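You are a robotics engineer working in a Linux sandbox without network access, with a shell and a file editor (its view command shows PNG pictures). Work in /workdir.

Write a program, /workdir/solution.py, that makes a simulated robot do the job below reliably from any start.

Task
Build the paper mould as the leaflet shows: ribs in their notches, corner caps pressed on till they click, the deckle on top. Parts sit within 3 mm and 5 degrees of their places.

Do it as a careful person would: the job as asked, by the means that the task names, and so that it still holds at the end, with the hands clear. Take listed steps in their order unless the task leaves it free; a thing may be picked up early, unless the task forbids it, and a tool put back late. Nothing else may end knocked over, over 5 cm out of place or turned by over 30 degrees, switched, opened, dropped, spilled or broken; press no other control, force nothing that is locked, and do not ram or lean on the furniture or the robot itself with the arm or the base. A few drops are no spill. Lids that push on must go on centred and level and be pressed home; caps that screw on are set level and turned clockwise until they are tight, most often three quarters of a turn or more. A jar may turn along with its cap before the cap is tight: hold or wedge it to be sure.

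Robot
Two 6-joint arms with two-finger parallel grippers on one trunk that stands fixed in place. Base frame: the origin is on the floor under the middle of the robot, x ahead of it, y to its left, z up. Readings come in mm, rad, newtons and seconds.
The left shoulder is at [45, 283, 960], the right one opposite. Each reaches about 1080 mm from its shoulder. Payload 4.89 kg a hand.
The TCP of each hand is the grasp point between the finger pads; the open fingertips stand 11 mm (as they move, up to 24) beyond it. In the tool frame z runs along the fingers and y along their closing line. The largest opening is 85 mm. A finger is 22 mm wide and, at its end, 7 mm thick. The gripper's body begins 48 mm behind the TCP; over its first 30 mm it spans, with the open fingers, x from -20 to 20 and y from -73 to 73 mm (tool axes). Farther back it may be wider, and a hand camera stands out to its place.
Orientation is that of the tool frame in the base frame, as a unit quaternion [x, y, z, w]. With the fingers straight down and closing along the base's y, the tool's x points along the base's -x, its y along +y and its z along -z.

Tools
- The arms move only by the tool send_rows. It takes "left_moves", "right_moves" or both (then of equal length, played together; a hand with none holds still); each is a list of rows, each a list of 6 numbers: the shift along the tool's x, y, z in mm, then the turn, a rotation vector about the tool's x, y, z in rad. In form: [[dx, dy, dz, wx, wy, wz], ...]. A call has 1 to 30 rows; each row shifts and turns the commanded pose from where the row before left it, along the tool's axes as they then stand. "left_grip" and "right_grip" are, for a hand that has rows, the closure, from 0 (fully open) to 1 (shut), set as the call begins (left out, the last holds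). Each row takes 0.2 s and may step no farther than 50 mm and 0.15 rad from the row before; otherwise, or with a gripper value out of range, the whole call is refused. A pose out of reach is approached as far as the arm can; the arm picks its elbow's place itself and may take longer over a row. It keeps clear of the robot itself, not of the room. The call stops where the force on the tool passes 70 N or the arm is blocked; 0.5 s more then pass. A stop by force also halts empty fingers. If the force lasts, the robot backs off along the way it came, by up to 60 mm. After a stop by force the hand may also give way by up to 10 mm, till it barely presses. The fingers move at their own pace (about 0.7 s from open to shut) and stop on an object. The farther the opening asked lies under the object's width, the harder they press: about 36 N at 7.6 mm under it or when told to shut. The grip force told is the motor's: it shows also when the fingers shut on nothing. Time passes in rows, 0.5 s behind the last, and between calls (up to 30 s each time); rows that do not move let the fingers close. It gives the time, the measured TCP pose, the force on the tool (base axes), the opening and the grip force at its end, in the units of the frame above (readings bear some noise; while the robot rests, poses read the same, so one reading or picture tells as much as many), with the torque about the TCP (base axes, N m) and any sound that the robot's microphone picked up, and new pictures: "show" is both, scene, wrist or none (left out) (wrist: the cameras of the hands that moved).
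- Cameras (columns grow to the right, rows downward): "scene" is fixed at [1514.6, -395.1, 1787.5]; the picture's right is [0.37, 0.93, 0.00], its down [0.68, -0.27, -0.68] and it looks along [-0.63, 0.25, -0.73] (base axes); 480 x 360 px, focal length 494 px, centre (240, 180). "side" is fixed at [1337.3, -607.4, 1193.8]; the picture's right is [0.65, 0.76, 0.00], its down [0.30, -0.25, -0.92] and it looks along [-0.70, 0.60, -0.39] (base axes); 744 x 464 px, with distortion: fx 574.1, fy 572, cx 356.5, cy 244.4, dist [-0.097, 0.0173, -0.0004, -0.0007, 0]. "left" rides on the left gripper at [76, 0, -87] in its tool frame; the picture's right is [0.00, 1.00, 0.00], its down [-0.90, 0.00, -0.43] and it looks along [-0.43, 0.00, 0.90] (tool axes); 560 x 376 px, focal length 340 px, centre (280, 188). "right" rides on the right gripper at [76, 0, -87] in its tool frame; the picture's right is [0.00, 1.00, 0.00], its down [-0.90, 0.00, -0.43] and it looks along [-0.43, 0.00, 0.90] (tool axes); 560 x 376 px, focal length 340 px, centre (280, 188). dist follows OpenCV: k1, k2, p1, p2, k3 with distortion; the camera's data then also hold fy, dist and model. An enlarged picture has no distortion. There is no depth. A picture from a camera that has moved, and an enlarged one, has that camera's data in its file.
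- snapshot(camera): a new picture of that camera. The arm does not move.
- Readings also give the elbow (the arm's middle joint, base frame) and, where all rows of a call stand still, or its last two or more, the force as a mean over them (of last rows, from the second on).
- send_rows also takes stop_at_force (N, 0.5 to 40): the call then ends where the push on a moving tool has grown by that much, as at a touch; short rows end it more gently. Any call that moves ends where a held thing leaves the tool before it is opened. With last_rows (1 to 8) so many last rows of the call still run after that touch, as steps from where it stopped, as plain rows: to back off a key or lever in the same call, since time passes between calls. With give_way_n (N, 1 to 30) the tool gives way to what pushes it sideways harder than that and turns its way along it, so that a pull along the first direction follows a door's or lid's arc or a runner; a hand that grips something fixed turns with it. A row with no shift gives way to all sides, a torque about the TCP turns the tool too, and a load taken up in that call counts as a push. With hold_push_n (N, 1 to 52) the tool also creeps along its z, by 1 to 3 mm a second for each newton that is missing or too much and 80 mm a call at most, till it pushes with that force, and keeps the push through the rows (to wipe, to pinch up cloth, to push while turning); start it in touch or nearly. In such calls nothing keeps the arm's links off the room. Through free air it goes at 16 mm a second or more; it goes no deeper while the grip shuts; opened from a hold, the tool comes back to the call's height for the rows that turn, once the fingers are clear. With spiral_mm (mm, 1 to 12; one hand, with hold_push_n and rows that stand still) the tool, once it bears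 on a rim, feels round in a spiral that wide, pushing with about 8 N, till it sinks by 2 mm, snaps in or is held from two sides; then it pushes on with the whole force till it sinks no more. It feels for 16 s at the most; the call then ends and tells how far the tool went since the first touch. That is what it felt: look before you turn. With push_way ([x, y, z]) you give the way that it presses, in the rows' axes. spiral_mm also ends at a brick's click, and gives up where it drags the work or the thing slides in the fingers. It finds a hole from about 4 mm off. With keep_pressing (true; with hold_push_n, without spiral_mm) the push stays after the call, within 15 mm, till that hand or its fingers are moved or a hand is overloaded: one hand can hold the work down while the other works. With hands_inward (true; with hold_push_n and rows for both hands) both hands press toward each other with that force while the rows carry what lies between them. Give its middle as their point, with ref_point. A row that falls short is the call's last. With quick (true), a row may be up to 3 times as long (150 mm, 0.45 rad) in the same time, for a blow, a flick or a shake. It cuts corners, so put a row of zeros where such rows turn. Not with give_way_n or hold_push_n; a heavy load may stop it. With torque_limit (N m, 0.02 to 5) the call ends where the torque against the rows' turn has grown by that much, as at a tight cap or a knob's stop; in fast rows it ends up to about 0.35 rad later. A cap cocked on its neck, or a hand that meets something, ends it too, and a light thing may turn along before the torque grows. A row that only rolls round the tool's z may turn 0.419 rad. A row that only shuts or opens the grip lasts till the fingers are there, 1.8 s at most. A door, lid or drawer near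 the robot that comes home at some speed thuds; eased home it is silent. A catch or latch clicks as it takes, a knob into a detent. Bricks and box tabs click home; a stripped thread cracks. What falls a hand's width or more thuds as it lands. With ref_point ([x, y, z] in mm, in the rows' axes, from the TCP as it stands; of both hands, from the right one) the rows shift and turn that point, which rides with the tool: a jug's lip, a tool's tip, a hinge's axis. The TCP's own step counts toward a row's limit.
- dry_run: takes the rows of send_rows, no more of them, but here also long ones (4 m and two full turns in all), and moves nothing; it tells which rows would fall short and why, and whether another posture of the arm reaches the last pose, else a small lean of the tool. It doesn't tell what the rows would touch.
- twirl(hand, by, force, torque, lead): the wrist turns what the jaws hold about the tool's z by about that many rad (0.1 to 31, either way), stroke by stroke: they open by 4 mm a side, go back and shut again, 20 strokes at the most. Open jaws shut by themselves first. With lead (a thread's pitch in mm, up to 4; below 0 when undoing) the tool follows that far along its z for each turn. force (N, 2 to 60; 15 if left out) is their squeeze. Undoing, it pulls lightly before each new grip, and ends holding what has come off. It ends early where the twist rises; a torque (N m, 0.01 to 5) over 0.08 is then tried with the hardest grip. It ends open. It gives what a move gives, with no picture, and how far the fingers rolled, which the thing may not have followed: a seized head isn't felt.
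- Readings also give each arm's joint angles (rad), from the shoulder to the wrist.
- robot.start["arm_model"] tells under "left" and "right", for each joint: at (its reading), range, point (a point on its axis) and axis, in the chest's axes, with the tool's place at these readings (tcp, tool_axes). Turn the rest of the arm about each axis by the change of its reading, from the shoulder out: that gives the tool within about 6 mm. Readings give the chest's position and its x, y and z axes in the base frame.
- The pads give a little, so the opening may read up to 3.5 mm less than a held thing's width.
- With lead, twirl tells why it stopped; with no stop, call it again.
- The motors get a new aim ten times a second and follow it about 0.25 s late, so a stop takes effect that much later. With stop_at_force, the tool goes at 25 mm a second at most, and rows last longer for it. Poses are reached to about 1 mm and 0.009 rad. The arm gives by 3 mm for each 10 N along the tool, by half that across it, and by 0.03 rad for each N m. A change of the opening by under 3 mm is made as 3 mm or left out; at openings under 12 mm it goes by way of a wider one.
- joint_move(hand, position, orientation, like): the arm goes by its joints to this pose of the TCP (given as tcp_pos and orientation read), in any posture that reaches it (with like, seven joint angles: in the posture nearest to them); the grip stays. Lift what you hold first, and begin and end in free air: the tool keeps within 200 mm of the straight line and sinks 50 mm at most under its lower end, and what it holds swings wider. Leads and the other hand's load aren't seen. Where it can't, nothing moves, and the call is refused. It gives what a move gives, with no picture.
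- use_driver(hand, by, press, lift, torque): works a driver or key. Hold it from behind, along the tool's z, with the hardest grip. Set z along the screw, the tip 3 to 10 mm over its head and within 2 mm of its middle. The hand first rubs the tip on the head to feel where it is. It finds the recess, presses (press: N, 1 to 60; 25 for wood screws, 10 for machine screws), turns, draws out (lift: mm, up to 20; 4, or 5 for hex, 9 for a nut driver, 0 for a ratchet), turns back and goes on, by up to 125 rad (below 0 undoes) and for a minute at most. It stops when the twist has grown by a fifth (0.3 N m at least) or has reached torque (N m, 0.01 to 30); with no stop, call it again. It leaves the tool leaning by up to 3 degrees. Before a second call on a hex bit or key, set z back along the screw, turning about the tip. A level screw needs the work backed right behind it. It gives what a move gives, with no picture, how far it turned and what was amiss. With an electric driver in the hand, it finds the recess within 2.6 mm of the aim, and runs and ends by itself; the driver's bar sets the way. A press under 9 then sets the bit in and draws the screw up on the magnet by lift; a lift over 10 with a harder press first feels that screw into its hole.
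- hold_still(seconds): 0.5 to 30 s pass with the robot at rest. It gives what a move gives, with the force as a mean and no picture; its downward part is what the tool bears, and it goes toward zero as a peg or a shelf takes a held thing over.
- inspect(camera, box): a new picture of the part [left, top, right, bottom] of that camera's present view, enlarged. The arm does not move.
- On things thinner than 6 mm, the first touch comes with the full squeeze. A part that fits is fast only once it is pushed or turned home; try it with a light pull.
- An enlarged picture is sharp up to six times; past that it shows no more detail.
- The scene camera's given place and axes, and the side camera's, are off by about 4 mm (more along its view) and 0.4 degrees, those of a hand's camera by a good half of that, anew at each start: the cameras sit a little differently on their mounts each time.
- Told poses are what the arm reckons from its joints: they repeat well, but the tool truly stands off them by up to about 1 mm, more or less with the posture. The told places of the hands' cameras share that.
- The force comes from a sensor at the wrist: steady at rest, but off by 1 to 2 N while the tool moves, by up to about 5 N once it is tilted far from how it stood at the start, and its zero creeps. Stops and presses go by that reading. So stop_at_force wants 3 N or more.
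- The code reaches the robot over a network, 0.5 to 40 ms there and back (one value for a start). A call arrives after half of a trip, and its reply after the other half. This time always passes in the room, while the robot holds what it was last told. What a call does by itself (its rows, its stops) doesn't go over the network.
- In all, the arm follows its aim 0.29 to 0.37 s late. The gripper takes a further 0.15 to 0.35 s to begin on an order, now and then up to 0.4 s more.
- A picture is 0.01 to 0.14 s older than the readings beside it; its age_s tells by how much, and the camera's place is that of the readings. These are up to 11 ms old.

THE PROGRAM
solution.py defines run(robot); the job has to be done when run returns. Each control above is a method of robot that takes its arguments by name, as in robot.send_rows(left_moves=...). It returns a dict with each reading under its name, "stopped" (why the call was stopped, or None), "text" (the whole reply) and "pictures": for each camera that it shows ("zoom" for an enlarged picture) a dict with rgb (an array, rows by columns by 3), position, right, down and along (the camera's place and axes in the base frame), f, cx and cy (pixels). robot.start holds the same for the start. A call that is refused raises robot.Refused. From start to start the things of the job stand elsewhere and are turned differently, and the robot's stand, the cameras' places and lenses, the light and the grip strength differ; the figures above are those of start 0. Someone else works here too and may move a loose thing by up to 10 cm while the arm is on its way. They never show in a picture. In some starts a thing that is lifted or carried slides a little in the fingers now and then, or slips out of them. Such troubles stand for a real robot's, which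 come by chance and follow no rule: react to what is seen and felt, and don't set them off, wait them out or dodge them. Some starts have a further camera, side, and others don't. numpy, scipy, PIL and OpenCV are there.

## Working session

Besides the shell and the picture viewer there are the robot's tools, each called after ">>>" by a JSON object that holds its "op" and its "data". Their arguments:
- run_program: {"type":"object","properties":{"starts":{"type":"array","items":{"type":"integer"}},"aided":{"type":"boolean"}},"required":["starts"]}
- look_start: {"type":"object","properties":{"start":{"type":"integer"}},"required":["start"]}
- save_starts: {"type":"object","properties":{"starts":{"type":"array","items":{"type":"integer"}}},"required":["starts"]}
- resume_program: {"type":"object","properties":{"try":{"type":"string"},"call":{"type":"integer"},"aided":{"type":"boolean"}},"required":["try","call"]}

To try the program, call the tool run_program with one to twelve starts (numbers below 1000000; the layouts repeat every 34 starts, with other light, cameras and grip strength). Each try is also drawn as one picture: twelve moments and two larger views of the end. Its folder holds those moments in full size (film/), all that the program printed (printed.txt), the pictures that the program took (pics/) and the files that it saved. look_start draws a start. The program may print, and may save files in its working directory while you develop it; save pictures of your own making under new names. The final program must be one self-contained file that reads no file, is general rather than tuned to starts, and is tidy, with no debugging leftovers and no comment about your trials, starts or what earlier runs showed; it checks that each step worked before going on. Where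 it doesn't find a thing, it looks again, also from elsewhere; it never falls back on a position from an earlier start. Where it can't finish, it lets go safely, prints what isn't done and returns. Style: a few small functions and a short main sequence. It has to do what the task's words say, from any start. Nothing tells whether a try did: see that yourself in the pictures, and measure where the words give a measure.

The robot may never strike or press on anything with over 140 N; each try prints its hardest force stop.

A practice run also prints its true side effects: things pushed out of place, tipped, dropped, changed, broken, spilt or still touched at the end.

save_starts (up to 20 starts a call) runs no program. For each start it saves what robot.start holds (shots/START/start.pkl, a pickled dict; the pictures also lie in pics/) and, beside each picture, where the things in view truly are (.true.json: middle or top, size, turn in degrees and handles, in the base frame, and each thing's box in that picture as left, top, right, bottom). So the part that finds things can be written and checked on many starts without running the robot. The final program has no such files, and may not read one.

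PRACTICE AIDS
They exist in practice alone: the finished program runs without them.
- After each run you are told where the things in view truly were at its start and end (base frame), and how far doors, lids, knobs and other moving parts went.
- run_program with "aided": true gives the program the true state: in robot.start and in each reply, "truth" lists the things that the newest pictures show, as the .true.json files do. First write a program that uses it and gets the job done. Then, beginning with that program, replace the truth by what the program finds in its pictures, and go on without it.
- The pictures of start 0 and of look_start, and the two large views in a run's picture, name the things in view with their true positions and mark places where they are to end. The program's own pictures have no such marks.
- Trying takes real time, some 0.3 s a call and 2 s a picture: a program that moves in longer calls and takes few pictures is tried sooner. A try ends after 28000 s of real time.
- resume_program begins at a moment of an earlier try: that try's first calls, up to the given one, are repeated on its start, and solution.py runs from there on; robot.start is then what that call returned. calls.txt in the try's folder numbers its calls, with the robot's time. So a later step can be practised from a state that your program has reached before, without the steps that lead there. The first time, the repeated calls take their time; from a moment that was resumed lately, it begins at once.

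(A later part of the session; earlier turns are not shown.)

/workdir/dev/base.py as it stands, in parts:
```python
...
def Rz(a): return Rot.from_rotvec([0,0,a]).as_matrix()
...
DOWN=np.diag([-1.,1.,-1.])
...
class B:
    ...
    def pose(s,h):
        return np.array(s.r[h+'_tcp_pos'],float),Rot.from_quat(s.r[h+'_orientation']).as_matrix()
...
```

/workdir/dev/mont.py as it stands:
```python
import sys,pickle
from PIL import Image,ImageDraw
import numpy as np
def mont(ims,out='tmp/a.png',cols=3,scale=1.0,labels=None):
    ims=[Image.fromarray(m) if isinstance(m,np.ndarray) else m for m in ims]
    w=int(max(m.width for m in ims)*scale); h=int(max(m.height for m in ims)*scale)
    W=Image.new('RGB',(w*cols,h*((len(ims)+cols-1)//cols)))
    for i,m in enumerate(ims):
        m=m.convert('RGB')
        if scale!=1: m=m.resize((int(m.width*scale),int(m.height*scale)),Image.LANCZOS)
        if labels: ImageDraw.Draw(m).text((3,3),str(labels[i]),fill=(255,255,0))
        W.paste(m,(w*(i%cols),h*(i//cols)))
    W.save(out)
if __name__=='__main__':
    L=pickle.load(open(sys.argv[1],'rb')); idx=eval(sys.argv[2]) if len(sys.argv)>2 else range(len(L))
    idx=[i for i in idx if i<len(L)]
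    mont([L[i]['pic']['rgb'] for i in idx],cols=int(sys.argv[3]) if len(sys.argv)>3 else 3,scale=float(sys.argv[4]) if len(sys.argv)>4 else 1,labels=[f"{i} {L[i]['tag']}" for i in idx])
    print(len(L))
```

>>> {"op": "run_program", "data": {"starts": [0], "aided": true}}

```text
start 0: the program ran to its end; ended at 114 s after 100 calls; force stops 0; side effects: none; picture: runs/006_start0/film.png
truly, at the start (base frame, mm): labelled side rail middle [650.0, -49.0, 759.0], turned 0.0 degrees; plain side rail middle [685.0, -174.0, 757.0], turned -178.0 degrees; end rail middle [490.0, -113.0, 751.0], turned 15.0 degrees; end rail middle [426.0, -101.0, 751.0], turned 0.0 degrees; mould rib middle [637.0, -121.0, 747.0], turned 85.0 degrees; mould rib middle [745.0, 102.0, 749.0], turned -162.0 degrees; mould rib middle [883.0, -118.0, 747.0], turned -14.0 degrees; mould rib middle [968.0, -133.0, 747.0], turned -154.0 degrees; wire screen middle [350.0, 85.0, 757.0], turned -5.0 degrees; deckle frame middle [912.0, 69.0, 746.0], turned -1.0 degrees; corner cap middle [343.0, -36.0, 748.0], turned 53.0 degrees; corner cap middle [656.0, -4.0, 750.0], turned -149.0 degrees; corner cap middle [383.0, -116.0, 748.0], turned -163.0 degrees; corner cap middle [621.0, 67.0, 750.0], turned -63.0 degrees; mould leaflet middle [694.0, 328.0, 873.0], turned 8.0 degrees
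truly, at the end (base frame, mm): labelled side rail middle [650.0, -49.0, 759.0], turned 0.0 degrees; plain side rail middle [685.0, -174.0, 757.0], turned -178.0 degrees; end rail middle [490.0, -113.0, 751.0], turned 15.0 degrees; end rail middle [426.0, -101.0, 751.0], turned 0.0 degrees; mould rib middle [637.0, -121.0, 747.0], turned 85.0 degrees; mould rib middle [745.0, 102.0, 749.0], turned -162.0 degrees; mould rib middle [883.0, -118.0, 747.0], turned -14.0 degrees; mould rib middle [968.0, -133.0, 747.0], turned -154.0 degrees; wire screen middle [350.0, 85.0, 757.0], turned -5.0 degrees; deckle frame middle [912.0, 69.0, 746.0], turned -1.0 degrees; corner cap middle [343.0, -36.0, 748.0], turned 53.0 degrees; corner cap middle [656.0, -4.0, 750.0], turned -149.0 degrees; corner cap middle [383.0, -116.0, 748.0], turned -163.0 degrees; corner cap middle [621.0, 67.0, 750.0], turned -63.0 degrees; wire rest middle [350.0, 85.0, 748.0], turned -5.0 degrees; mould leaflet middle [694.0, 328.0, 873.0], turned 8.0 degrees
5.8, -0.3] R [342.4, -5.4, 762.4] [-0.2, -5.7, 0.1] None
out t 37.2 L [358.3, 182.0, 763.2] [-0.2, -0.4, 0.1] R [342.0, -12.1, 762.6] [0.5, -0.2, 0.1] None
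up t 38.8 L [358.6, 182.2, 912.3] [0.1, 0.0, -1.0] R [342.0, -11.8, 913.0] [0.5, 0.3, -0.8] None
1 0.0 [545.2, -99.2, 763.5] [0.3, -0.2, 0.7]
0.9 8.0 [544.6, -100.3, 764.1] [-0.4, 0.1, 0.3]
0.74 22.0 [544.9, -99.9, 764.0] [0.2, -0.4, 0.6]
0.6 34.0 [545.4, -100.0, 762.9] [0.0, -0.2, -0.1]
0.4 50.7 [545.4, -100.0, 760.6] [-0.3, -0.3, 0.6]
0 85.1 [545.2, -99.7, 772.4] [0.3, -0.5, 0.9]
t: 96.8
left_tcp_pos: [351.0, 449.5, 1101.1]
left_orientation: [0.003, 1.0, 0.002, -0.002]
left_wrist_force: [-0.8, -0.3, -0.5]
left_mean force: [-0.67, -0.5, -0.53]
left_wrist_torque: [0.02, -0.14, 0.01]
left_finger_gap: 85.1
left_gripper_force: 0.0
left_joint angles: [-0.572, -0.572, 0.0, 2.077, 1.503, 1.576, -0.576]
left_elbow: [-130.0, 290.0, 1317.1]
right_tcp_pos: [545.2, -99.7, 772.4]
right_orientation: [0.708, -0.706, -0.003, 0.002]
right_wrist_force: [0.3, -0.5, 0.9]
right_mean force: [0.35, -0.36, 1.12]
right_wrist_torque: [0.01, 0.06, 0.02]
right_finger_gap: 85.1
right_gripper_force: 0.6
right_joint angles: [0.349, 0.552, 0.0, 1.918, 2.464, 1.567, -1.225]
right_elbow: [266.9, -336.9, 1322.0]
chest position: [0.1, -0.0, 959.9]
chest axes: [[1.0, 0.0, 0.0], [0.0, 1.0, 0.0], [0.0, 0.0, 1.0]]
[543.9, -100.0, 849.7] [ 544.2 -176.   937. ] [-1000.     -3.6     7.4]
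[543.9, -100.0, 849.7] [ 544.2 -176.   937. ] [-1000.     -3.5     7.4]
[543.4, -100.8, 849.8] [ 543.9 -177.1  937. ] [-1000.     -3.5     7.2]
[543.4, -100.7, 849.7] [ 543.9 -177.   937. ] [-1000.     -3.5     7.3]
[544.4, -101.1, 849.8] [ 544.3 -177.4  937. ] [-1000.      5.2     6.9]
[544.4, -101.1, 849.8] [ 544.3 -177.4  937. ] [-1000.      5.      6.9]
[544.4, -101.1, 849.8] [ 544.3 -177.4  937. ] [-1000.      5.      6.9]
[544.1, -101.9, 850.0] [ 543.6 -178.3  936.8] [-1000.      5.1     7.3]
[544.1, -101.8, 849.9] [ 543.6 -178.2  936.8] [-1000.      5.1     7.3]
[544.3, -101.0, 849.8] [ 544.1 -177.4  937. ] [-1000.      5.      7.1]
[544.3, -101.0, 849.9] [ 544.1 -177.4  937. ] [-1000.      5.1     7. ]
[544.3, -101.0, 849.8] [ 544.1 -177.4  937. ] [-1000.      5.1     7. ]
[544.3, -101.0, 849.8] [ 544.1 -177.4  937. ] [-1000.      5.1     7. ]
[544.3, -101.0, 849.8] [ 544.6 -177.5  937.1] [-1000.    -4.     7.]
[544.7, -100.1, 849.7] [ 545.2 -176.4  937. ] [-1000.     -3.5     7.4]
[544.7, -100.1, 849.7] [ 545.2 -176.5  937. ] [-1000.     -3.5     7.4]
```

```bash
cd /workdir; d=$(ls -d runs/*/ | tail -1); cat $d/printed.txt | head -60; python3 dev/mont.py $d/log.pkl "[0,1,3,4,5,6,8,9,10,12,13,14]" 4 0.8
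```

```text
above t 3.2 L [358.4, 184.8, 957.8] [0.1, -0.6, -0.1] R [340.9, -14.1, 957.0] [-0.4, -0.4, 0.0] None
t: 3.2
left_tcp_pos: [358.4, 184.8, 957.8]
left_orientation: [0.738, 0.675, 0.001, 0.003]
left_wrist_force: [0.1, -0.6, -0.1]
left_wrist_torque: [0.06, -0.01, 0.01]
left_finger_gap: 85.1
left_gripper_force: 0.0
left_joint angles: [0.307, -0.23, 0.0, 2.262, 2.037, 1.571, -1.353]
left_elbow: [-35.2, 443.0, 1374.0]
right_tcp_pos: [340.9, -14.1, 957.0]
right_orientation: [-0.676, 0.737, -0.001, 0.001]
right_wrist_force: [-0.4, -0.4, 0.0]
right_wrist_torque: [0.08, -0.05, 0.01]
right_finger_gap: 85.1
right_gripper_force: 0.0
right_joint angles: [0.691, 0.07, 0.0, 1.995, 2.066, 1.574, -0.791]
right_elbow: [77.8, -396.2, 1384.0]
left joints allow a turn about the tool's z of: [1.571, -4.363]
right joints allow a turn about the tool's z of: [3.84, -2.269]
chest position: [-0.0, -0.1, 959.9]
chest axes: [[1.0, 0.0, 0.0], [0.0, 1.0, 0.0001], [0.0, -0.0001, 1.0]]
above t 4.9 L [357.6, 181.9, 796.9] [0.1, -0.6, 0.4] R [341.3, -12.2, 797.0] [0.0, -0.4, 0.4] None
down t 5.8 L [358.2, 181.9, 761.1] [-0.5, -0.5, -0.7] R [342.1, -11.0, 761.6] [0.4, 0.3, 0.2] None
in t 7.1 L [357.9, 180.7, 761.7] [-0.9, 0.3, 0.7] R [341.7, -11.0, 761.8] [0.1, 0.4, 0.3] None
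in t 8.3 L [357.9, 180.7, 761.7] [-0.8, 0.2, 0.1] R [342.1, -10.2, 761.9] [0.1, -0.2, 0.1] None
in t 9.5 L [358.6, 179.6, 761.9] [-1.0, -0.3, 0.2] R [342.5, -9.1, 761.8] [-0.1, -0.1, 0.1] None
in t 10.7 L [358.1, 178.4, 761.8] [-1.3, 0.0, 0.1] R [341.7, -8.8, 762.0] [-0.5, 0.0, 0.6] None
in t 11.9 L [358.1, 178.4, 761.8] [-1.2, -0.4, 0.1] R [342.2, -7.9, 761.8] [-0.1, 0.0, 0.1] None
in t 13.2 L [357.8, 177.7, 761.8] [-0.3, -0.3, 0.1] R [342.3, -7.0, 761.8] [-0.1, 0.2, 0.3] None
in t 14.4 L [358.3, 176.4, 761.7] [0.1, -0.4, -0.4] R [342.4, -7.0, 761.8] [-0.4, 0.0, 0.4] None
in t 15.6 L [358.3, 176.4, 761.7] [-0.1, -0.4, -0.2] R [342.7, -5.9, 761.9] [-0.5, 0.6, 0.0] None
in t 16.8 L [357.9, 175.9, 761.7] [-0.6, 1.9, -0.6] R [342.3, -5.1, 761.9] [0.3, -2.1, 0.2] None
in t 18.0 L [357.7, 175.9, 761.9] [0.1, 3.8, -0.6] R [342.4, -5.2, 761.9] [-0.3, -3.2, 0.3] None
in t 19.2 L [358.0, 175.6, 761.9] [-0.2, 7.3, -0.5] R [342.6, -5.4, 761.9] [-1.3, -7.2, 1.2] None
up t 21.9 L [358.0, 175.7, 801.7] [0.2, 6.8, -0.4] R [342.5, -5.5, 801.0] [-0.5, -7.9, -0.9] None
[{'name': 'wire screen', 'centre': [350.0, 85.0, 797.0], 'size': [210.0, 160.0, 2.0], 'yaw': -5.0, 'tilt': 0, 'foot_top_z': [795.0, 798.0]}, {'name': 'wire rest', 'centre': [350.0, 85.0, 748.0], 'size': [102.0, 110.0, 16.0], 'yaw': -5.0, 'tilt': 0, 'foot_top_z': [740.0, 756.0]}]
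carry t 23.6 L [433.1, 160.8, 801.0] [-0.6, 5.5, -0.1] R [417.5, -20.5, 801.1] [-0.6, -5.4, -0.7] None
carry t 25.3 L [508.0, 145.7, 801.2] [0.6, 5.4, -0.4] R [492.6, -35.5, 801.4] [-0.3, -5.8, -0.4] None
carry t 26.9 L [583.2, 130.6, 801.3] [-0.6, 5.7, -0.6] R [567.5, -50.4, 801.4] [0.1, -5.8, -0.7] None
carry t 28.5 L [658.0, 115.9, 800.9] [-0.2, 6.2, -0.1] R [642.6, -65.1, 801.2] [0.0, -6.2, -1.0] None
[{'name': 'wire screen', 'centre': [650.0, 26.0, 796.0], 'size': [210.0, 160.0, 2.0], 'yaw': -5.0, 'tilt': 0, 'foot_top_z': [795.0, 798.0]}, {'name': 'wire rest', 'centre': [350.0, 85.0, 748.0], 'size': [102.0, 110.0, 16.0], 'yaw': -5.0, 'tilt': 0, 'foot_top_z': [740.0, 756.0]}]
back t 33.2 L [358.0, 175.7, 800.9] [-0.1, 7.1, -1.1] R [342.4, -5.1, 801.1] [0.1, -7.4, -0.5] None
down t 35.8 L [358.1, 175.8, 762.9] [0.2, 5.8, -0.3] R [342.4, -5.4, 762.4] [-0.2, -5.7, 0.1] None
out t 37.2 L [358.3, 182.0, 763.2] [-0.2, -0.4, 0.1] R [342.0, -12.1, 762.6] [0.5, -0.2, 0.1] None
up t 38.8 L [358.6, 182.2, 912.3] [0.1, 0.0, -1.0] R [342.0, -11.8, 913.0] [0.5, 0.3, -0.8] None
1 0.0 [545.2, -99.2, 763.5] [0.3, -0.2, 0.7]
0.9 8.0 [544.6, -100.3, 764.1] [-0.4, 0.1, 0.3]
0.74 22.0 [544.9, -99.9, 764.0] [0.2, -0.4, 0.6]
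0.6 34.0 [545.4, -100.0, 762.9] [0.0, -0.2, -0.1]
0.4 50.7 [545.4, -100.0, 760.6] [-0.3, -0.3, 0.6]
0 85.1 [545.2, -99.7, 772.4] [0.3, -0.5, 0.9]
t: 96.8
left_tcp_pos: [351.0, 449.5, 1101.1]
left_orientation: [0.003, 1.0, 0.002, -0.002]
left_wrist_force: [-0.8, -0.3, -0.5]
left_mean force: [-0.67, -0.5, -0.53]
left_wrist_torque: [0.02, -0.14, 0.01]
left_finger_gap: 85.1
left_gripper_force: 0.0
34
```

View /workdir/tmp/a.png

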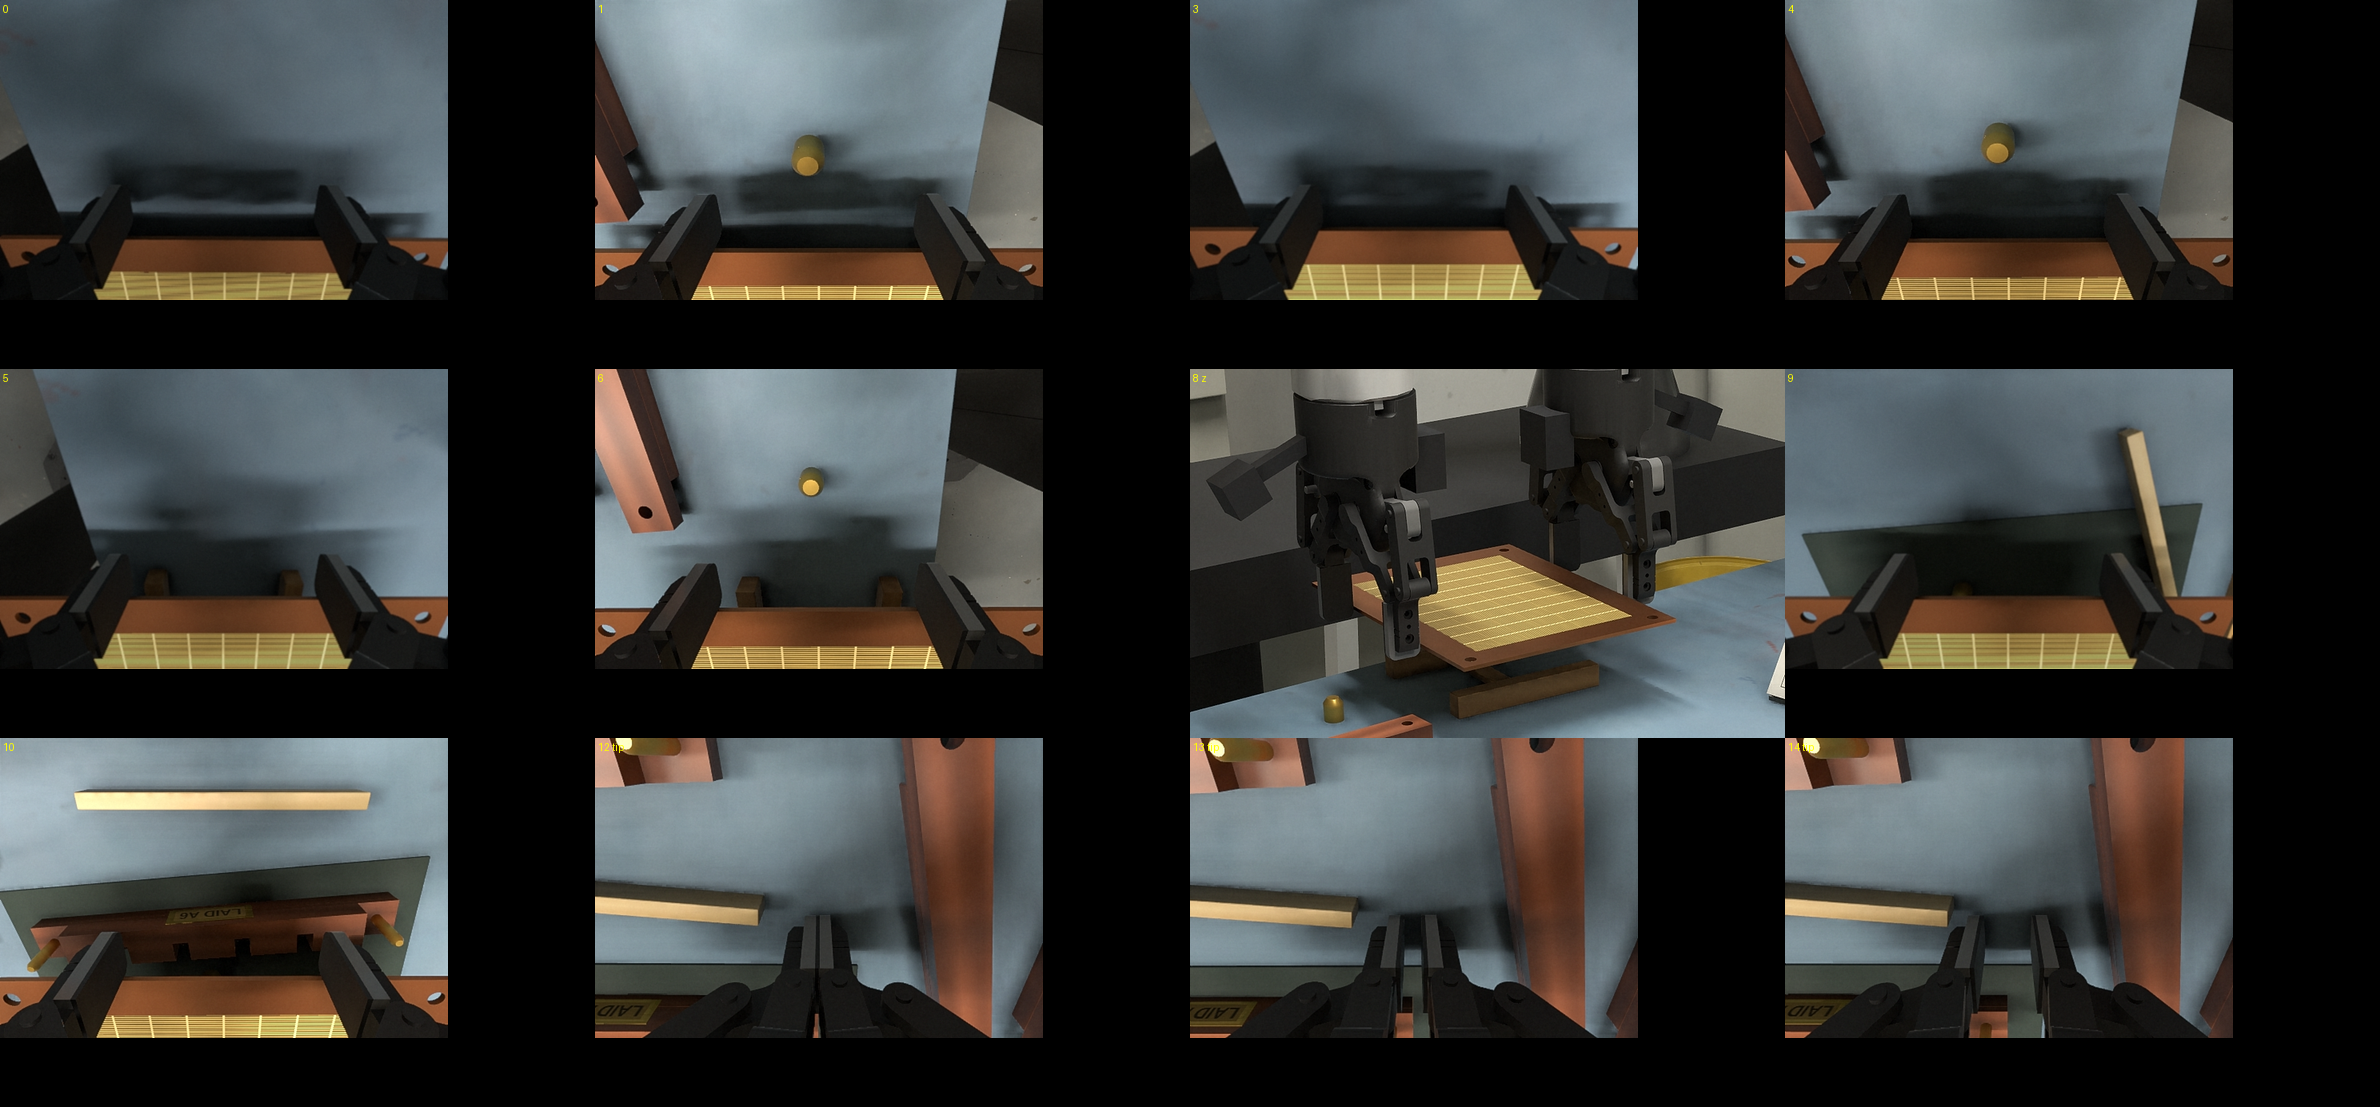

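```bash
cd /workdir; cat > dev/p3.py <<'EOF'
def run(robot):
    b=B(robot); h='right'
    cp,cR=b.pose(h); rec=[]
    def to(p,R,tag,tail=0,pic=False):
        nonlocal cp,cR
        rows=b.rows(cp,cR,np.array(p,float),R)+[[0]*6]*tail
        b.r=robot.send_rows(right_moves=rows); cp,cR=np.array(p,float),R
        m,mR=b.pose(h)
        e=Rot.from_matrix(mR@DOWN.T).as_euler('xyz')*1000; c=Rot.from_matrix(cR@DOWN.T).as_euler('xyz')*1000
        rec.append((tag,cp,c,m,e,b.r['right_joint angles']))
    P=np.array([650.,20,850]); to(P,DOWN,'go')
    for ax in range(3):
        for k in list(range(0,16))+list(range(16,-1,-1)):
            to(P+np.eye(3)[ax]*0.15*k,DOWN,'lin%d'%ax)
    for ax,f in enumerate((Rx,Ry,Rz)):
        for k in list(range(0,14))+list(range(14,-1,-1)):
            to(P,f(0.0015*k)@DOWN,'rot%d'%ax)
    rng=np.random.default_rng(0)
    for k in range(30):
        d=rng.uniform(-1.5,1.5,3); R=Rz(rng.uniform(-.02,.02))@DOWN
        to(P+d+[0,0,10],R,'up'); to(P+d,R,'rand')
    for k in range(10):
        to(P,DOWN,'rep',tail=k%3*2); to(P+rng.uniform(-8,8,3),DOWN,'away')
    pickle.dump(rec,open('rec.pkl','wb'))
EOF
cat dev/base.py dev/p3.py > solution.py
```

```text
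(no output)
```

>>> {"op": "run_program", "data": {"starts": [0]}}

```text
start 0: the program ran to its end; ended at 226 s after 267 calls; force stops 0; side effects: none; picture: runs/007_start0/film.png
truly, at the start (base frame, mm): labelled side rail middle [650.0, -49.0, 759.0], turned 0.0 degrees; plain side rail middle [685.0, -174.0, 757.0], turned -178.0 degrees; end rail middle [490.0, -113.0, 751.0], turned 15.0 degrees; end rail middle [426.0, -101.0, 751.0], turned 0.0 degrees; mould rib middle [637.0, -121.0, 747.0], turned 85.0 degrees; mould rib middle [745.0, 102.0, 749.0], turned -162.0 degrees; mould rib middle [883.0, -118.0, 747.0], turned -14.0 degrees; mould rib middle [968.0, -133.0, 747.0], turned -154.0 degrees; wire screen middle [350.0, 85.0, 757.0], turned -5.0 degrees; deckle frame middle [912.0, 69.0, 746.0], turned -1.0 degrees; corner cap middle [343.0, -36.0, 748.0], turned 53.0 degrees; corner cap middle [656.0, -4.0, 750.0], turned -149.0 degrees; corner cap middle [383.0, -116.0, 748.0], turned -163.0 degrees; corner cap middle [621.0, 67.0, 750.0], turned -63.0 degrees; mould leaflet middle [694.0, 328.0, 873.0], turned 8.0 degrees
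truly, at the end (base frame, mm): labelled side rail middle [650.0, -49.0, 759.0], turned 0.0 degrees; plain side rail middle [685.0, -174.0, 757.0], turned -178.0 degrees; end rail middle [490.0, -113.0, 751.0], turned 15.0 degrees; end rail middle [426.0, -101.0, 751.0], turned 0.0 degrees; mould rib middle [637.0, -121.0, 747.0], turned 85.0 degrees; mould rib middle [745.0, 102.0, 749.0], turned -162.0 degrees; mould rib middle [883.0, -118.0, 747.0], turned -14.0 degrees; mould rib middle [968.0, -133.0, 747.0], turned -154.0 degrees; wire screen middle [350.0, 85.0, 757.0], turned -5.0 degrees; deckle frame middle [912.0, 69.0, 746.0], turned -1.0 degrees; corner cap middle [343.0, -36.0, 748.0], turned 53.0 degrees; corner cap middle [656.0, -4.0, 750.0], turned -149.0 degrees; corner cap middle [383.0, -116.0, 748.0], turned -163.0 degrees; corner cap middle [621.0, 67.0, 750.0], turned -63.0 degrees; mould leaflet middle [694.0, 328.0, 873.0], turned 8.0 degrees
```

```bash
cd /workdir; d=$(ls -d runs/*/ | tail -1); python3 -c "
import pickle,numpy as np
np.set_printoptions(precision=2,suppress=True,linewidth=200)
R=pickle.load(open('$d/rec.pkl','rb'))
P=np.array([650,20,850])
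for ax in range(3):
    r=[x for x in R if x[0]=='lin%d'%ax]
    print('lin',ax); print(np.array([x[1][ax]-P[ax] for x in r])); print(np.array([x[3]-P for x in r]).T)
for ax in range(3):
    r=[x for x in R if x[0]=='rot%d'%ax]
    print('rot',ax); print(np.array([x[2][ax] for x in r]).round(0)); print(np.array([x[4][ax] for x in r]).round(0));print(np.array([x[3]-P for x in r]).T)
for x in R:
    if x[0] in('rand','rep'): print(x[0],x[1]-P,x[3]-P,x[2].round(),x[4].round())
"
```

```text
lin 0
[0.   0.15 0.3  0.45 0.6  0.75 0.9  1.05 1.2  1.35 1.5  1.65 1.8  1.95 2.1  2.25 2.4  2.25 2.1  1.95 1.8  1.65 1.5  1.35 1.2  1.05 0.9  0.75 0.6  0.45 0.3  0.15 0.  ]
[[-0.2 -0.2 -0.2 -0.2 -0.2 -0.2  1.2  1.2  1.2  1.2  1.2  1.2  1.2  1.2  1.2  1.2  2.3  2.2  2.2  1.2  1.2  1.2  1.2  1.2  1.2  1.2  1.2  1.2  0.4  0.4  0.4  0.4  0.4]
 [-0.2 -0.2 -0.2 -0.2 -0.2 -0.2  0.1  0.1  0.1  0.1  0.1  0.1  0.1  0.1  0.1  0.1 -0.4 -0.4 -0.4  0.1  0.1  0.1  0.1  0.1  0.1  0.1  0.1  0.1  0.5  0.5  0.5  0.5  0.5]
 [ 0.   0.   0.   0.   0.   0.  -0.1  0.   0.   0.   0.   0.   0.   0.   0.   0.  -0.1  0.   0.   0.1  0.1  0.   0.   0.1  0.   0.1  0.   0.  -0.1 -0.1 -0.2 -0.1 -0.2]]
lin 1
[0.   0.15 0.3  0.45 0.6  0.75 0.9  1.05 1.2  1.35 1.5  1.65 1.8  1.95 2.1  2.25 2.4  2.25 2.1  1.95 1.8  1.65 1.5  1.35 1.2  1.05 0.9  0.75 0.6  0.45 0.3  0.15 0.  ]
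[[ 0.4  0.4  0.4  0.4  0.4  0.4  0.4  0.4  0.4 -0.4 -0.4 -0.4 -0.4 -0.4 -0.4 -0.4 -0.4 -0.4 -0.4 -0.4 -0.4 -0.4 -0.4 -0.4 -0.4  0.4  0.4  0.4  0.4  0.4  0.4  0.4  0.4]
 [ 0.5  0.5  0.5  0.5  0.5  0.5  0.5  0.5  0.5  1.7  1.6  1.7  1.6  1.6  1.7  1.6  1.6  1.7  1.6  1.6  1.6  1.6  1.7  1.6  1.6  0.4  0.4  0.4  0.4  0.4  0.4  0.4  0.4]
 [-0.2 -0.2 -0.2 -0.1 -0.1 -0.1 -0.1 -0.1 -0.1 -0.2 -0.2 -0.1 -0.2 -0.2 -0.1 -0.1 -0.2 -0.1 -0.2 -0.2 -0.2 -0.2 -0.2 -0.2 -0.2  0.1  0.1  0.   0.   0.   0.   0.   0. ]]
lin 2
[0.   0.15 0.3  0.45 0.6  0.75 0.9  1.05 1.2  1.35 1.5  1.65 1.8  1.95 2.1  2.25 2.4  2.25 2.1  1.95 1.8  1.65 1.5  1.35 1.2  1.05 0.9  0.75 0.6  0.45 0.3  0.15 0.  ]
[[ 0.4  0.4  0.4  0.4  0.4 -0.2 -0.2 -0.2 -0.2 -0.2 -0.2 -0.2 -0.2 -0.1 -0.1 -0.1 -0.1 -0.1 -0.1 -0.1 -0.1 -0.1  0.2  0.2  0.2  0.2  0.2  0.2  0.2  0.2 -0.1 -0.1 -0.1]
 [ 0.4  0.4  0.4  0.4  0.4 -0.6 -0.6 -0.6 -0.6 -0.6 -0.6 -0.6 -0.6 -0.7 -0.7 -0.7 -0.7 -0.7 -0.7 -0.7 -0.7 -0.7 -0.5 -0.5 -0.5 -0.5 -0.5 -0.5 -0.5 -0.5 -0.4 -0.4 -0.4]
 [ 0.   0.   0.   0.   0.   1.1  0.9  0.9  0.9  0.9  0.9  0.9  1.   2.   1.9  1.9  1.9  2.   1.9  1.9  1.9  1.9  1.   1.1  1.1  1.   1.   1.   1.   1.1 -0.2 -0.1 -0.1]]
rot 0
[ 0.  2.  3.  5.  6.  8.  9. 11. 12. 14. 15. 16. 18. 19. 21. 19. 18. 16. 15. 14. 12. 11.  9.  8.  6.  5.  3.  2.  0.]
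[-2. -2. -2.  6.  6.  6.  6.  6. 18. 16. 16. 16. 16. 16. 22. 22. 22. 16. 16. 16. 16. 16. 16.  8.  8.  8.  8.  8. -6.]
[[-0.1 -0.1 -0.1  0.   0.   0.   0.   0.   0.   0.1  0.1  0.1  0.1  0.1  0.   0.1  0.   0.1  0.1  0.1  0.1  0.1  0.1  0.1  0.1  0.1  0.1  0.1  0.2]
 [-0.4 -0.4 -0.4 -0.1 -0.2 -0.2 -0.1 -0.1 -0.2 -0.4 -0.4 -0.4 -0.4 -0.4 -0.5 -0.5 -0.5 -0.3 -0.4 -0.4 -0.4 -0.4 -0.4 -0.3 -0.3 -0.3 -0.3 -0.3 -0.4]
 [-0.1 -0.2 -0.1 -0.2 -0.2 -0.2 -0.2 -0.2 -0.2 -0.2 -0.2 -0.2 -0.2 -0.2 -0.2 -0.2 -0.2 -0.2 -0.2 -0.2 -0.2 -0.2 -0.2 -0.2 -0.2 -0.2 -0.2 -0.2 -0.2]]
rot 1
[ 0.  2.  3.  5.  6.  8.  9. 11. 12. 14. 15. 16. 18. 20. 21. 20. 18. 16. 15. 14. 12. 11.  9.  8.  6.  5.  3.  2.  0.]
[-2. -2.  8.  8.  8.  8.  8.  8. 16. 14. 14. 14. 14. 14. 26. 26. 16. 18. 18. 18. 18.  8.  8.  8.  8.  8.  8. -2. -2.]
[[ 0.1  0.1  0.   0.   0.   0.   0.   0.   0.   0.1  0.1  0.1  0.1  0.1  0.3  0.2 -0.1 -0.1 -0.1 -0.1 -0.1 -0.1 -0.2 -0.2 -0.2 -0.2 -0.2 -0.3 -0.3]
 [-0.2 -0.2  0.  -0.1 -0.1 -0.1 -0.1 -0.1 -0.1 -0.1 -0.1 -0.1 -0.1 -0.1  0.  -0.1 -0.2 -0.2 -0.2 -0.2 -0.2 -0.2 -0.2 -0.2 -0.2 -0.2 -0.2 -0.2 -0.2]
 [-0.2 -0.1 -0.2  0.  -0.1 -0.1 -0.1 -0.1 -0.1 -0.1 -0.1 -0.1 -0.1 -0.1  0.1 -0.1 -0.3 -0.2 -0.2 -0.2 -0.2 -0.1 -0.2 -0.2 -0.2 -0.2 -0.2  0.  -0.2]]
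rot 2
[ 0.  2.  3.  5.  6.  8.  9. 11. 12. 14. 15. 16. 18. 19. 21. 19. 18. 16. 15. 14. 12. 11.  9.  8.  6.  5.  3.  2.  0.]
[-2. -2. -2. -2.  8.  8.  8.  8.  8. 18. 16. 16. 16. 16. 16. 16. 16. 16. 16. 16. 16.  6.  6.  6.  6.  6.  6. -2. -2.]
[[-0.3 -0.3 -0.3 -0.3 -0.3 -0.3 -0.3 -0.3 -0.3 -0.3 -0.3 -0.3 -0.3 -0.3 -0.3 -0.3 -0.3 -0.3 -0.3 -0.3 -0.3 -0.3 -0.3 -0.3 -0.3 -0.3 -0.3 -0.3 -0.3]
 [-0.2 -0.2 -0.2 -0.2 -0.2 -0.2 -0.2 -0.2 -0.2 -0.2 -0.2 -0.2 -0.2 -0.2 -0.2 -0.2 -0.2 -0.2 -0.2 -0.2 -0.2 -0.2 -0.2 -0.2 -0.2 -0.2 -0.2 -0.2 -0.2]
 [-0.2 -0.2 -0.2 -0.2 -0.2 -0.2 -0.2 -0.2 -0.2 -0.2 -0.2 -0.2 -0.2 -0.1 -0.2 -0.1 -0.2 -0.2 -0.2 -0.2 -0.2 -0.1 -0.1 -0.1 -0.1 -0.1 -0.1 -0.1 -0.1]]
rand [ 0.41 -0.69 -1.38] [ 0.5 -0.9 -1.7] [  0.   0. -19.] [  2.  -2. -20.]
rand [0.94 1.24 0.32] [1.2 1.2 0.4] [0. 0. 9.] [ 2. -0.  6.]
rand [0.13 1.31 0.95] [0.3 1.8 1.2] [  0.   0. -20.] [  2.   0. -22.]
rand [ 1.07 -1.4   0.69] [ 1.  -1.5  0.6] [  0.   0. -13.] [  2.   0. -12.]
rand [ 1.09  0.12 -0.6 ] [ 0.7  0.  -0.5] [ 0.  0. -3.] [ 2.  0. -4.]
rand [-1.42 -1.13  0.51] [-1.2 -1.5  0.7] [0. 0. 6.] [ 2. -0.  6.]
rand [ 0.35 -0.35  1.49] [ 0.4 -0.8  1.9] [ 0.  0. 19.] [ 2. -0. 14.]
rand [0.56 0.45 0.57] [0.8 0.3 0.5] [ 0.  0. -4.] [ 2.  2. -4.]
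rand [-1.09  0.66  0.08] [-1.   0.7 -0.2] [ 0.  0. -8.] [ 2.  2. -4.]
rand [-0.04  1.17  1.3 ] [-0.2  0.7  0.9] [ 0.  0. -6.] [ 2.  0. -4.]
rand [ 0.21 -0.53  0.28] [ 0.3 -0.8  0. ] [ 0.  0. -6.] [ 2.  2. -4.]
rand [-0.33  1.17 -0.82] [-0.4  0.7 -1.1] [0. 0. 5.] [2. 2. 6.]
rand [-1.25  1.    0.86] [-1.5  1.2  0.9] [  0.   0. -10.] [  2.   2. -12.]
rand [ 1.13 -1.32 -0.49] [ 1.2 -1.8 -1. ] [  0.   0. -14.] [  2.   2. -12.]
rand [-0.15  0.89 -0.81] [-0.1  1.  -0.7] [  0.   0. -18.] [  2.   2. -20.]
rand [-0.29 -0.9  -1.23] [-0.6 -0.7 -1.6] [0. 0. 3.] [ 2.  2. -2.]
rand [-0.6   0.52 -0.9 ] [-0.5  0.2 -1.4] [ 0.  0. 18.] [ 2.  4. 16.]
rand [-0.4  -1.18  0.39] [ 0.1 -1.3  0.8] [ 0.  0. 17.] [ 2.  2. 16.]
rand [-0.18  1.36 -0.  ] [-0.3  1.  -0.5] [ 0.  0. -3.] [ 2.  4. -2.]
rand [0.36 1.49 1.35] [-0.1  1.   0.8] [ 0.  0. -2.] [ 2.  4. -2.]
rand [ 0.77 -0.01  0.09] [ 0.6 -0.3 -0.3] [ 0.  0. 11.] [2. 4. 8.]
rand [-0.26  0.7   0.63] [-0.6 -0.2 -0.1] [ 0.  0. 17.] [ 0.  4. 16.]
rand [-1.16  0.69  1.28] [-1.2  0.4  0.9] [ 0.  0. 19.] [ 2.  4. 16.]
rand [-1.46  1.09  1.44] [-1.3  0.3  1.9] [ 0.  0. 18.] [ 2.  4. 16.]
rand [-1.05  1.42  1.17] [-0.8  1.4  0.6] [ 0.  0. 13.] [ 2.  4. 16.]
rand [-0.06 -0.8   0.91] [-0.3 -1.1  0.8] [ 0.  0. 17.] [ 2.  4. 16.]
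rand [-0.7   0.12 -0.17] [-0.5  0.3 -0.4] [ 0.  0. 17.] [ 2.  4. 16.]
rand [-1.38  0.7   0.34] [-2.   0.5 -0.4] [  0.   0. -19.] [ -0.   4. -20.]
rand [ 0.66 -1.45  0.77] [ 0.9 -1.9  0.4] [0. 0. 1.] [-0.  4. -2.]
rand [ 1.29 -1.3   1.02] [ 1.  -1.7  0.5] [  0.   0. -17.] [ -0.   4. -20.]
rep [0. 0. 0.] [ 0.4 -0.6 -0.1] [0. 0. 0.] [-0.  4. -2.]
rep [0. 0. 0.] [-0.4  0.  -0.2] [0. 0. 0.] [-0.  4. -2.]
rep [0. 0. 0.] [ 0.2 -0.4  0. ] [0. 0. 0.] [-0.  4. -2.]
rep [0. 0. 0.] [ 0.1 -0.5 -0.4] [0. 0. 0.] [-0.  4. -2.]
rep [0. 0. 0.] [ 0.2 -0.2 -0.6] [0. 0. 0.] [-0.  4. -2.]
rep [0. 0. 0.] [-0.3 -0.6 -0.6] [0. 0. 0.] [-0.  4. -2.]
rep [0. 0. 0.] [ 0.4 -0.1  0.2] [0. 0. 0.] [ 2.  4. -2.]
rep [0. 0. 0.] [ 0.2 -0.4 -0.1] [0. 0. 0.] [-0.  4. -2.]
rep [0. 0. 0.] [ 0.  -0.4 -0.9] [0. 0. 0.] [-0.  4. -2.]
rep [0. 0. 0.] [ 0.4 -0.4 -0.7] [0. 0. 0.] [ 2.  4. -2.]
```

```bash
cd /workdir; cat > dev/p4.py <<'EOF'
def run(robot):
    b=B(robot); h='right'
    cp,cR=b.pose(h); rec=[]
    def to(p,R,tag,tail=0,n=None,**kw):
        nonlocal cp,cR
        rows=b.rows(cp,cR,np.array(p,float),R,n=n)+[[0]*6]*tail
        b.r=robot.send_rows(right_moves=rows,**kw); cp,cR=np.array(p,float),R
        m,mR=b.pose(h)
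        e=Rot.from_matrix(mR@DOWN.T).as_euler('xyz')*1000
        print(tag,cp-P,m-P,m-cp,e.round(),b.r['right_joint angles'],b.r['right_elbow'],b.r['t'])
    P=np.array([650.,20,850]); to(P+[0,0,20],DOWN,'go')
    for k in range(20): to(P+[0,0,19-k],DOWN,'dn')
    for k in range(6): to(P+[0,0,-3-3*k],DOWN,'dn3')
    for k in range(12): to(P+[k,0,-18],DOWN,'x')
    for k in range(8): to(P+[11+0.3*k,0,-18],DOWN,'gw',give_way_n=20)
    for k in range(8): to(P+[14+0.3*k,0,-18],DOWN,'sf',stop_at_force=20)
    for k in range(8): to(P+[17+0.3*k,0,-18],DOWN,'q',quick=True)
EOF
cat dev/base.py dev/p4.py > solution.py
```

```text
(no output)
```

>>> {"op": "run_program", "data": {"starts": [0], "aided": true}}

```text
start 0: the program ran to its end; ended at 55 s after 63 calls; force stops 0; side effects: none; picture: runs/008_start0/film.png
truly, at the start (base frame, mm): labelled side rail middle [650.0, -49.0, 759.0], turned 0.0 degrees; plain side rail middle [685.0, -174.0, 757.0], turned -178.0 degrees; end rail middle [490.0, -113.0, 751.0], turned 15.0 degrees; end rail middle [426.0, -101.0, 751.0], turned 0.0 degrees; mould rib middle [637.0, -121.0, 747.0], turned 85.0 degrees; mould rib middle [745.0, 102.0, 749.0], turned -162.0 degrees; mould rib middle [883.0, -118.0, 747.0], turned -14.0 degrees; mould rib middle [968.0, -133.0, 747.0], turned -154.0 degrees; wire screen middle [350.0, 85.0, 757.0], turned -5.0 degrees; deckle frame middle [912.0, 69.0, 746.0], turned -1.0 degrees; corner cap middle [343.0, -36.0, 748.0], turned 53.0 degrees; corner cap middle [656.0, -4.0, 750.0], turned -149.0 degrees; corner cap middle [383.0, -116.0, 748.0], turned -163.0 degrees; corner cap middle [621.0, 67.0, 750.0], turned -63.0 degrees; mould leaflet middle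 [694.0, 328.0, 873.0], turned 8.0 degrees
truly, at the end (base frame, mm): labelled side rail middle [650.0, -49.0, 759.0], turned 0.0 degrees; plain side rail middle [685.0, -174.0, 757.0], turned -178.0 degrees; end rail middle [490.0, -113.0, 751.0], turned 15.0 degrees; end rail middle [426.0, -101.0, 751.0], turned 0.0 degrees; mould rib middle [637.0, -121.0, 747.0], turned 85.0 degrees; mould rib middle [745.0, 102.0, 749.0], turned -162.0 degrees; mould rib middle [883.0, -118.0, 747.0], turned -14.0 degrees; mould rib middle [968.0, -133.0, 747.0], turned -154.0 degrees; wire screen middle [350.0, 85.0, 757.0], turned -5.0 degrees; deckle frame middle [912.0, 69.0, 746.0], turned -1.0 degrees; corner cap middle [343.0, -36.0, 748.0], turned 53.0 degrees; corner cap middle [656.0, -4.0, 750.0], turned -149.0 degrees; corner cap middle [383.0, -116.0, 748.0], turned -163.0 degrees; corner cap middle [621.0, 67.0, 750.0], turned -63.0 degrees; mould leaflet middle [694.0, 328.0, 873.0], turned 8.0 degrees; paint pan middle [1110.0, 26.0, 747.0], turned -2.0 degrees
18. ] [-0.3 -0.2  0. ] [-2.  0.  0.] [0.45, 0.761, 0.0, 1.325, 2.086, 1.573, 0.45] [320.9, -286.0, 1268.0] 42.4
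sf [ 14.   0. -18.] [ 13.6  -0.7 -18. ] [-0.4 -0.7  0. ] [-2.  0.  0.] [0.449, 0.763, 0.0, 1.323, 2.086, 1.573, 0.45] [321.3, -286.1, 1266.9] 43.2
sf [ 14.3   0.  -18. ] [ 14.3   0.2 -18. ] [0.  0.2 0. ] [-2.  0.  0.] [0.45, 0.764, 0.0, 1.319, 2.084, 1.573, 0.45] [321.9, -285.9, 1267.0] 44.0
sf [ 14.6   0.  -18. ] [ 14.4   0.2 -18. ] [-0.2  0.2  0. ] [-2.  0.  0.] [0.45, 0.764, 0.0, 1.319, 2.084, 1.573, 0.45] [321.9, -285.9, 1267.0] 44.8
sf [ 14.9   0.  -18. ] [ 15.1  -0.2 -17.9] [ 0.2 -0.2  0.1] [-2.  0.  0.] [0.449, 0.766, 0.0, 1.318, 2.082, 1.573, 0.45] [322.0, -286.0, 1266.1] 45.6
sf [ 15.2   0.  -18. ] [ 15.1  -0.2 -17.8] [-0.1 -0.2  0.2] [-2.  0.  0.] [0.449, 0.766, 0.0, 1.318, 2.082, 1.573, 0.45] [322.0, -286.0, 1266.1] 46.4
sf [ 15.5   0.  -18. ] [ 15.1  -0.1 -17.8] [-0.4 -0.1  0.2] [-2.  0.  0.] [0.449, 0.766, 0.0, 1.318, 2.082, 1.573, 0.45] [322.0, -286.0, 1266.1] 47.3
sf [ 15.8   0.  -18. ] [ 16.   -0.4 -17.8] [ 0.2 -0.4  0.2] [-2.  0.  0.] [0.449, 0.766, 0.0, 1.316, 2.082, 1.573, 0.449] [323.0, -285.9, 1266.1] 48.1
sf [ 16.1   0.  -18. ] [ 16.   -0.4 -17.8] [-0.1 -0.4  0.2] [-2.  0.  0.] [0.449, 0.766, 0.0, 1.316, 2.082, 1.573, 0.449] [323.0, -285.9, 1266.1] 48.9
q [ 17.   0. -18.] [ 17.1  -0.1 -17.9] [ 0.1 -0.1  0.1] [-2.  0.  0.] [0.449, 0.77, 0.0, 1.309, 2.079, 1.573, 0.449] [323.8, -286.0, 1265.1] 49.7
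q [ 17.3   0.  -18. ] [ 17.2  -0.1 -17.8] [-0.1 -0.1  0.2] [-2.  0.  0.] [0.449, 0.77, 0.0, 1.309, 2.079, 1.573, 0.449] [323.8, -286.0, 1265.1] 50.5
q [ 17.6   0.  -18. ] [ 17.2   0.  -17.8] [-0.4  0.   0.2] [-2.  0.  0.] [0.449, 0.77, 0.0, 1.309, 2.079, 1.573, 0.449] [323.8, -286.0, 1265.1] 51.3
q [ 17.9   0.  -18. ] [ 18.2  -0.3 -17.9] [ 0.3 -0.3  0.1] [-2.  0.  0.] [0.447, 0.771, 0.0, 1.307, 2.077, 1.573, 0.447] [323.8, -286.0, 1265.1] 52.2
q [ 18.2   0.  -18. ] [ 18.2  -0.3 -17.9] [ 0.  -0.3  0.1] [-2.  0.  0.] [0.447, 0.771, 0.0, 1.307, 2.079, 1.573, 0.447] [323.8, -286.0, 1265.1] 53.0
q [ 18.5   0.  -18. ] [ 18.2  -0.3 -17.9] [-0.3 -0.3  0.1] [-2.  0.  0.] [0.447, 0.771, 0.0, 1.307, 2.079, 1.573, 0.447] [323.8, -286.0, 1265.1] 53.8
q [ 18.8   0.  -18. ] [ 18.2  -0.3 -17.9] [-0.6 -0.3  0.1] [-2.  0.  0.] [0.447, 0.771, 0.0, 1.307, 2.079, 1.573, 0.447] [323.8, -286.0, 1265.1] 54.6
q [ 19.1   0.  -18. ] [ 19.2  -0.6 -17.8] [ 0.1 -0.6  0.2] [-2.  0.  0.] [0.447, 0.771, 0.0, 1.306, 2.077, 1.573, 0.447] [324.0, -286.1, 1263.9] 55.4
```

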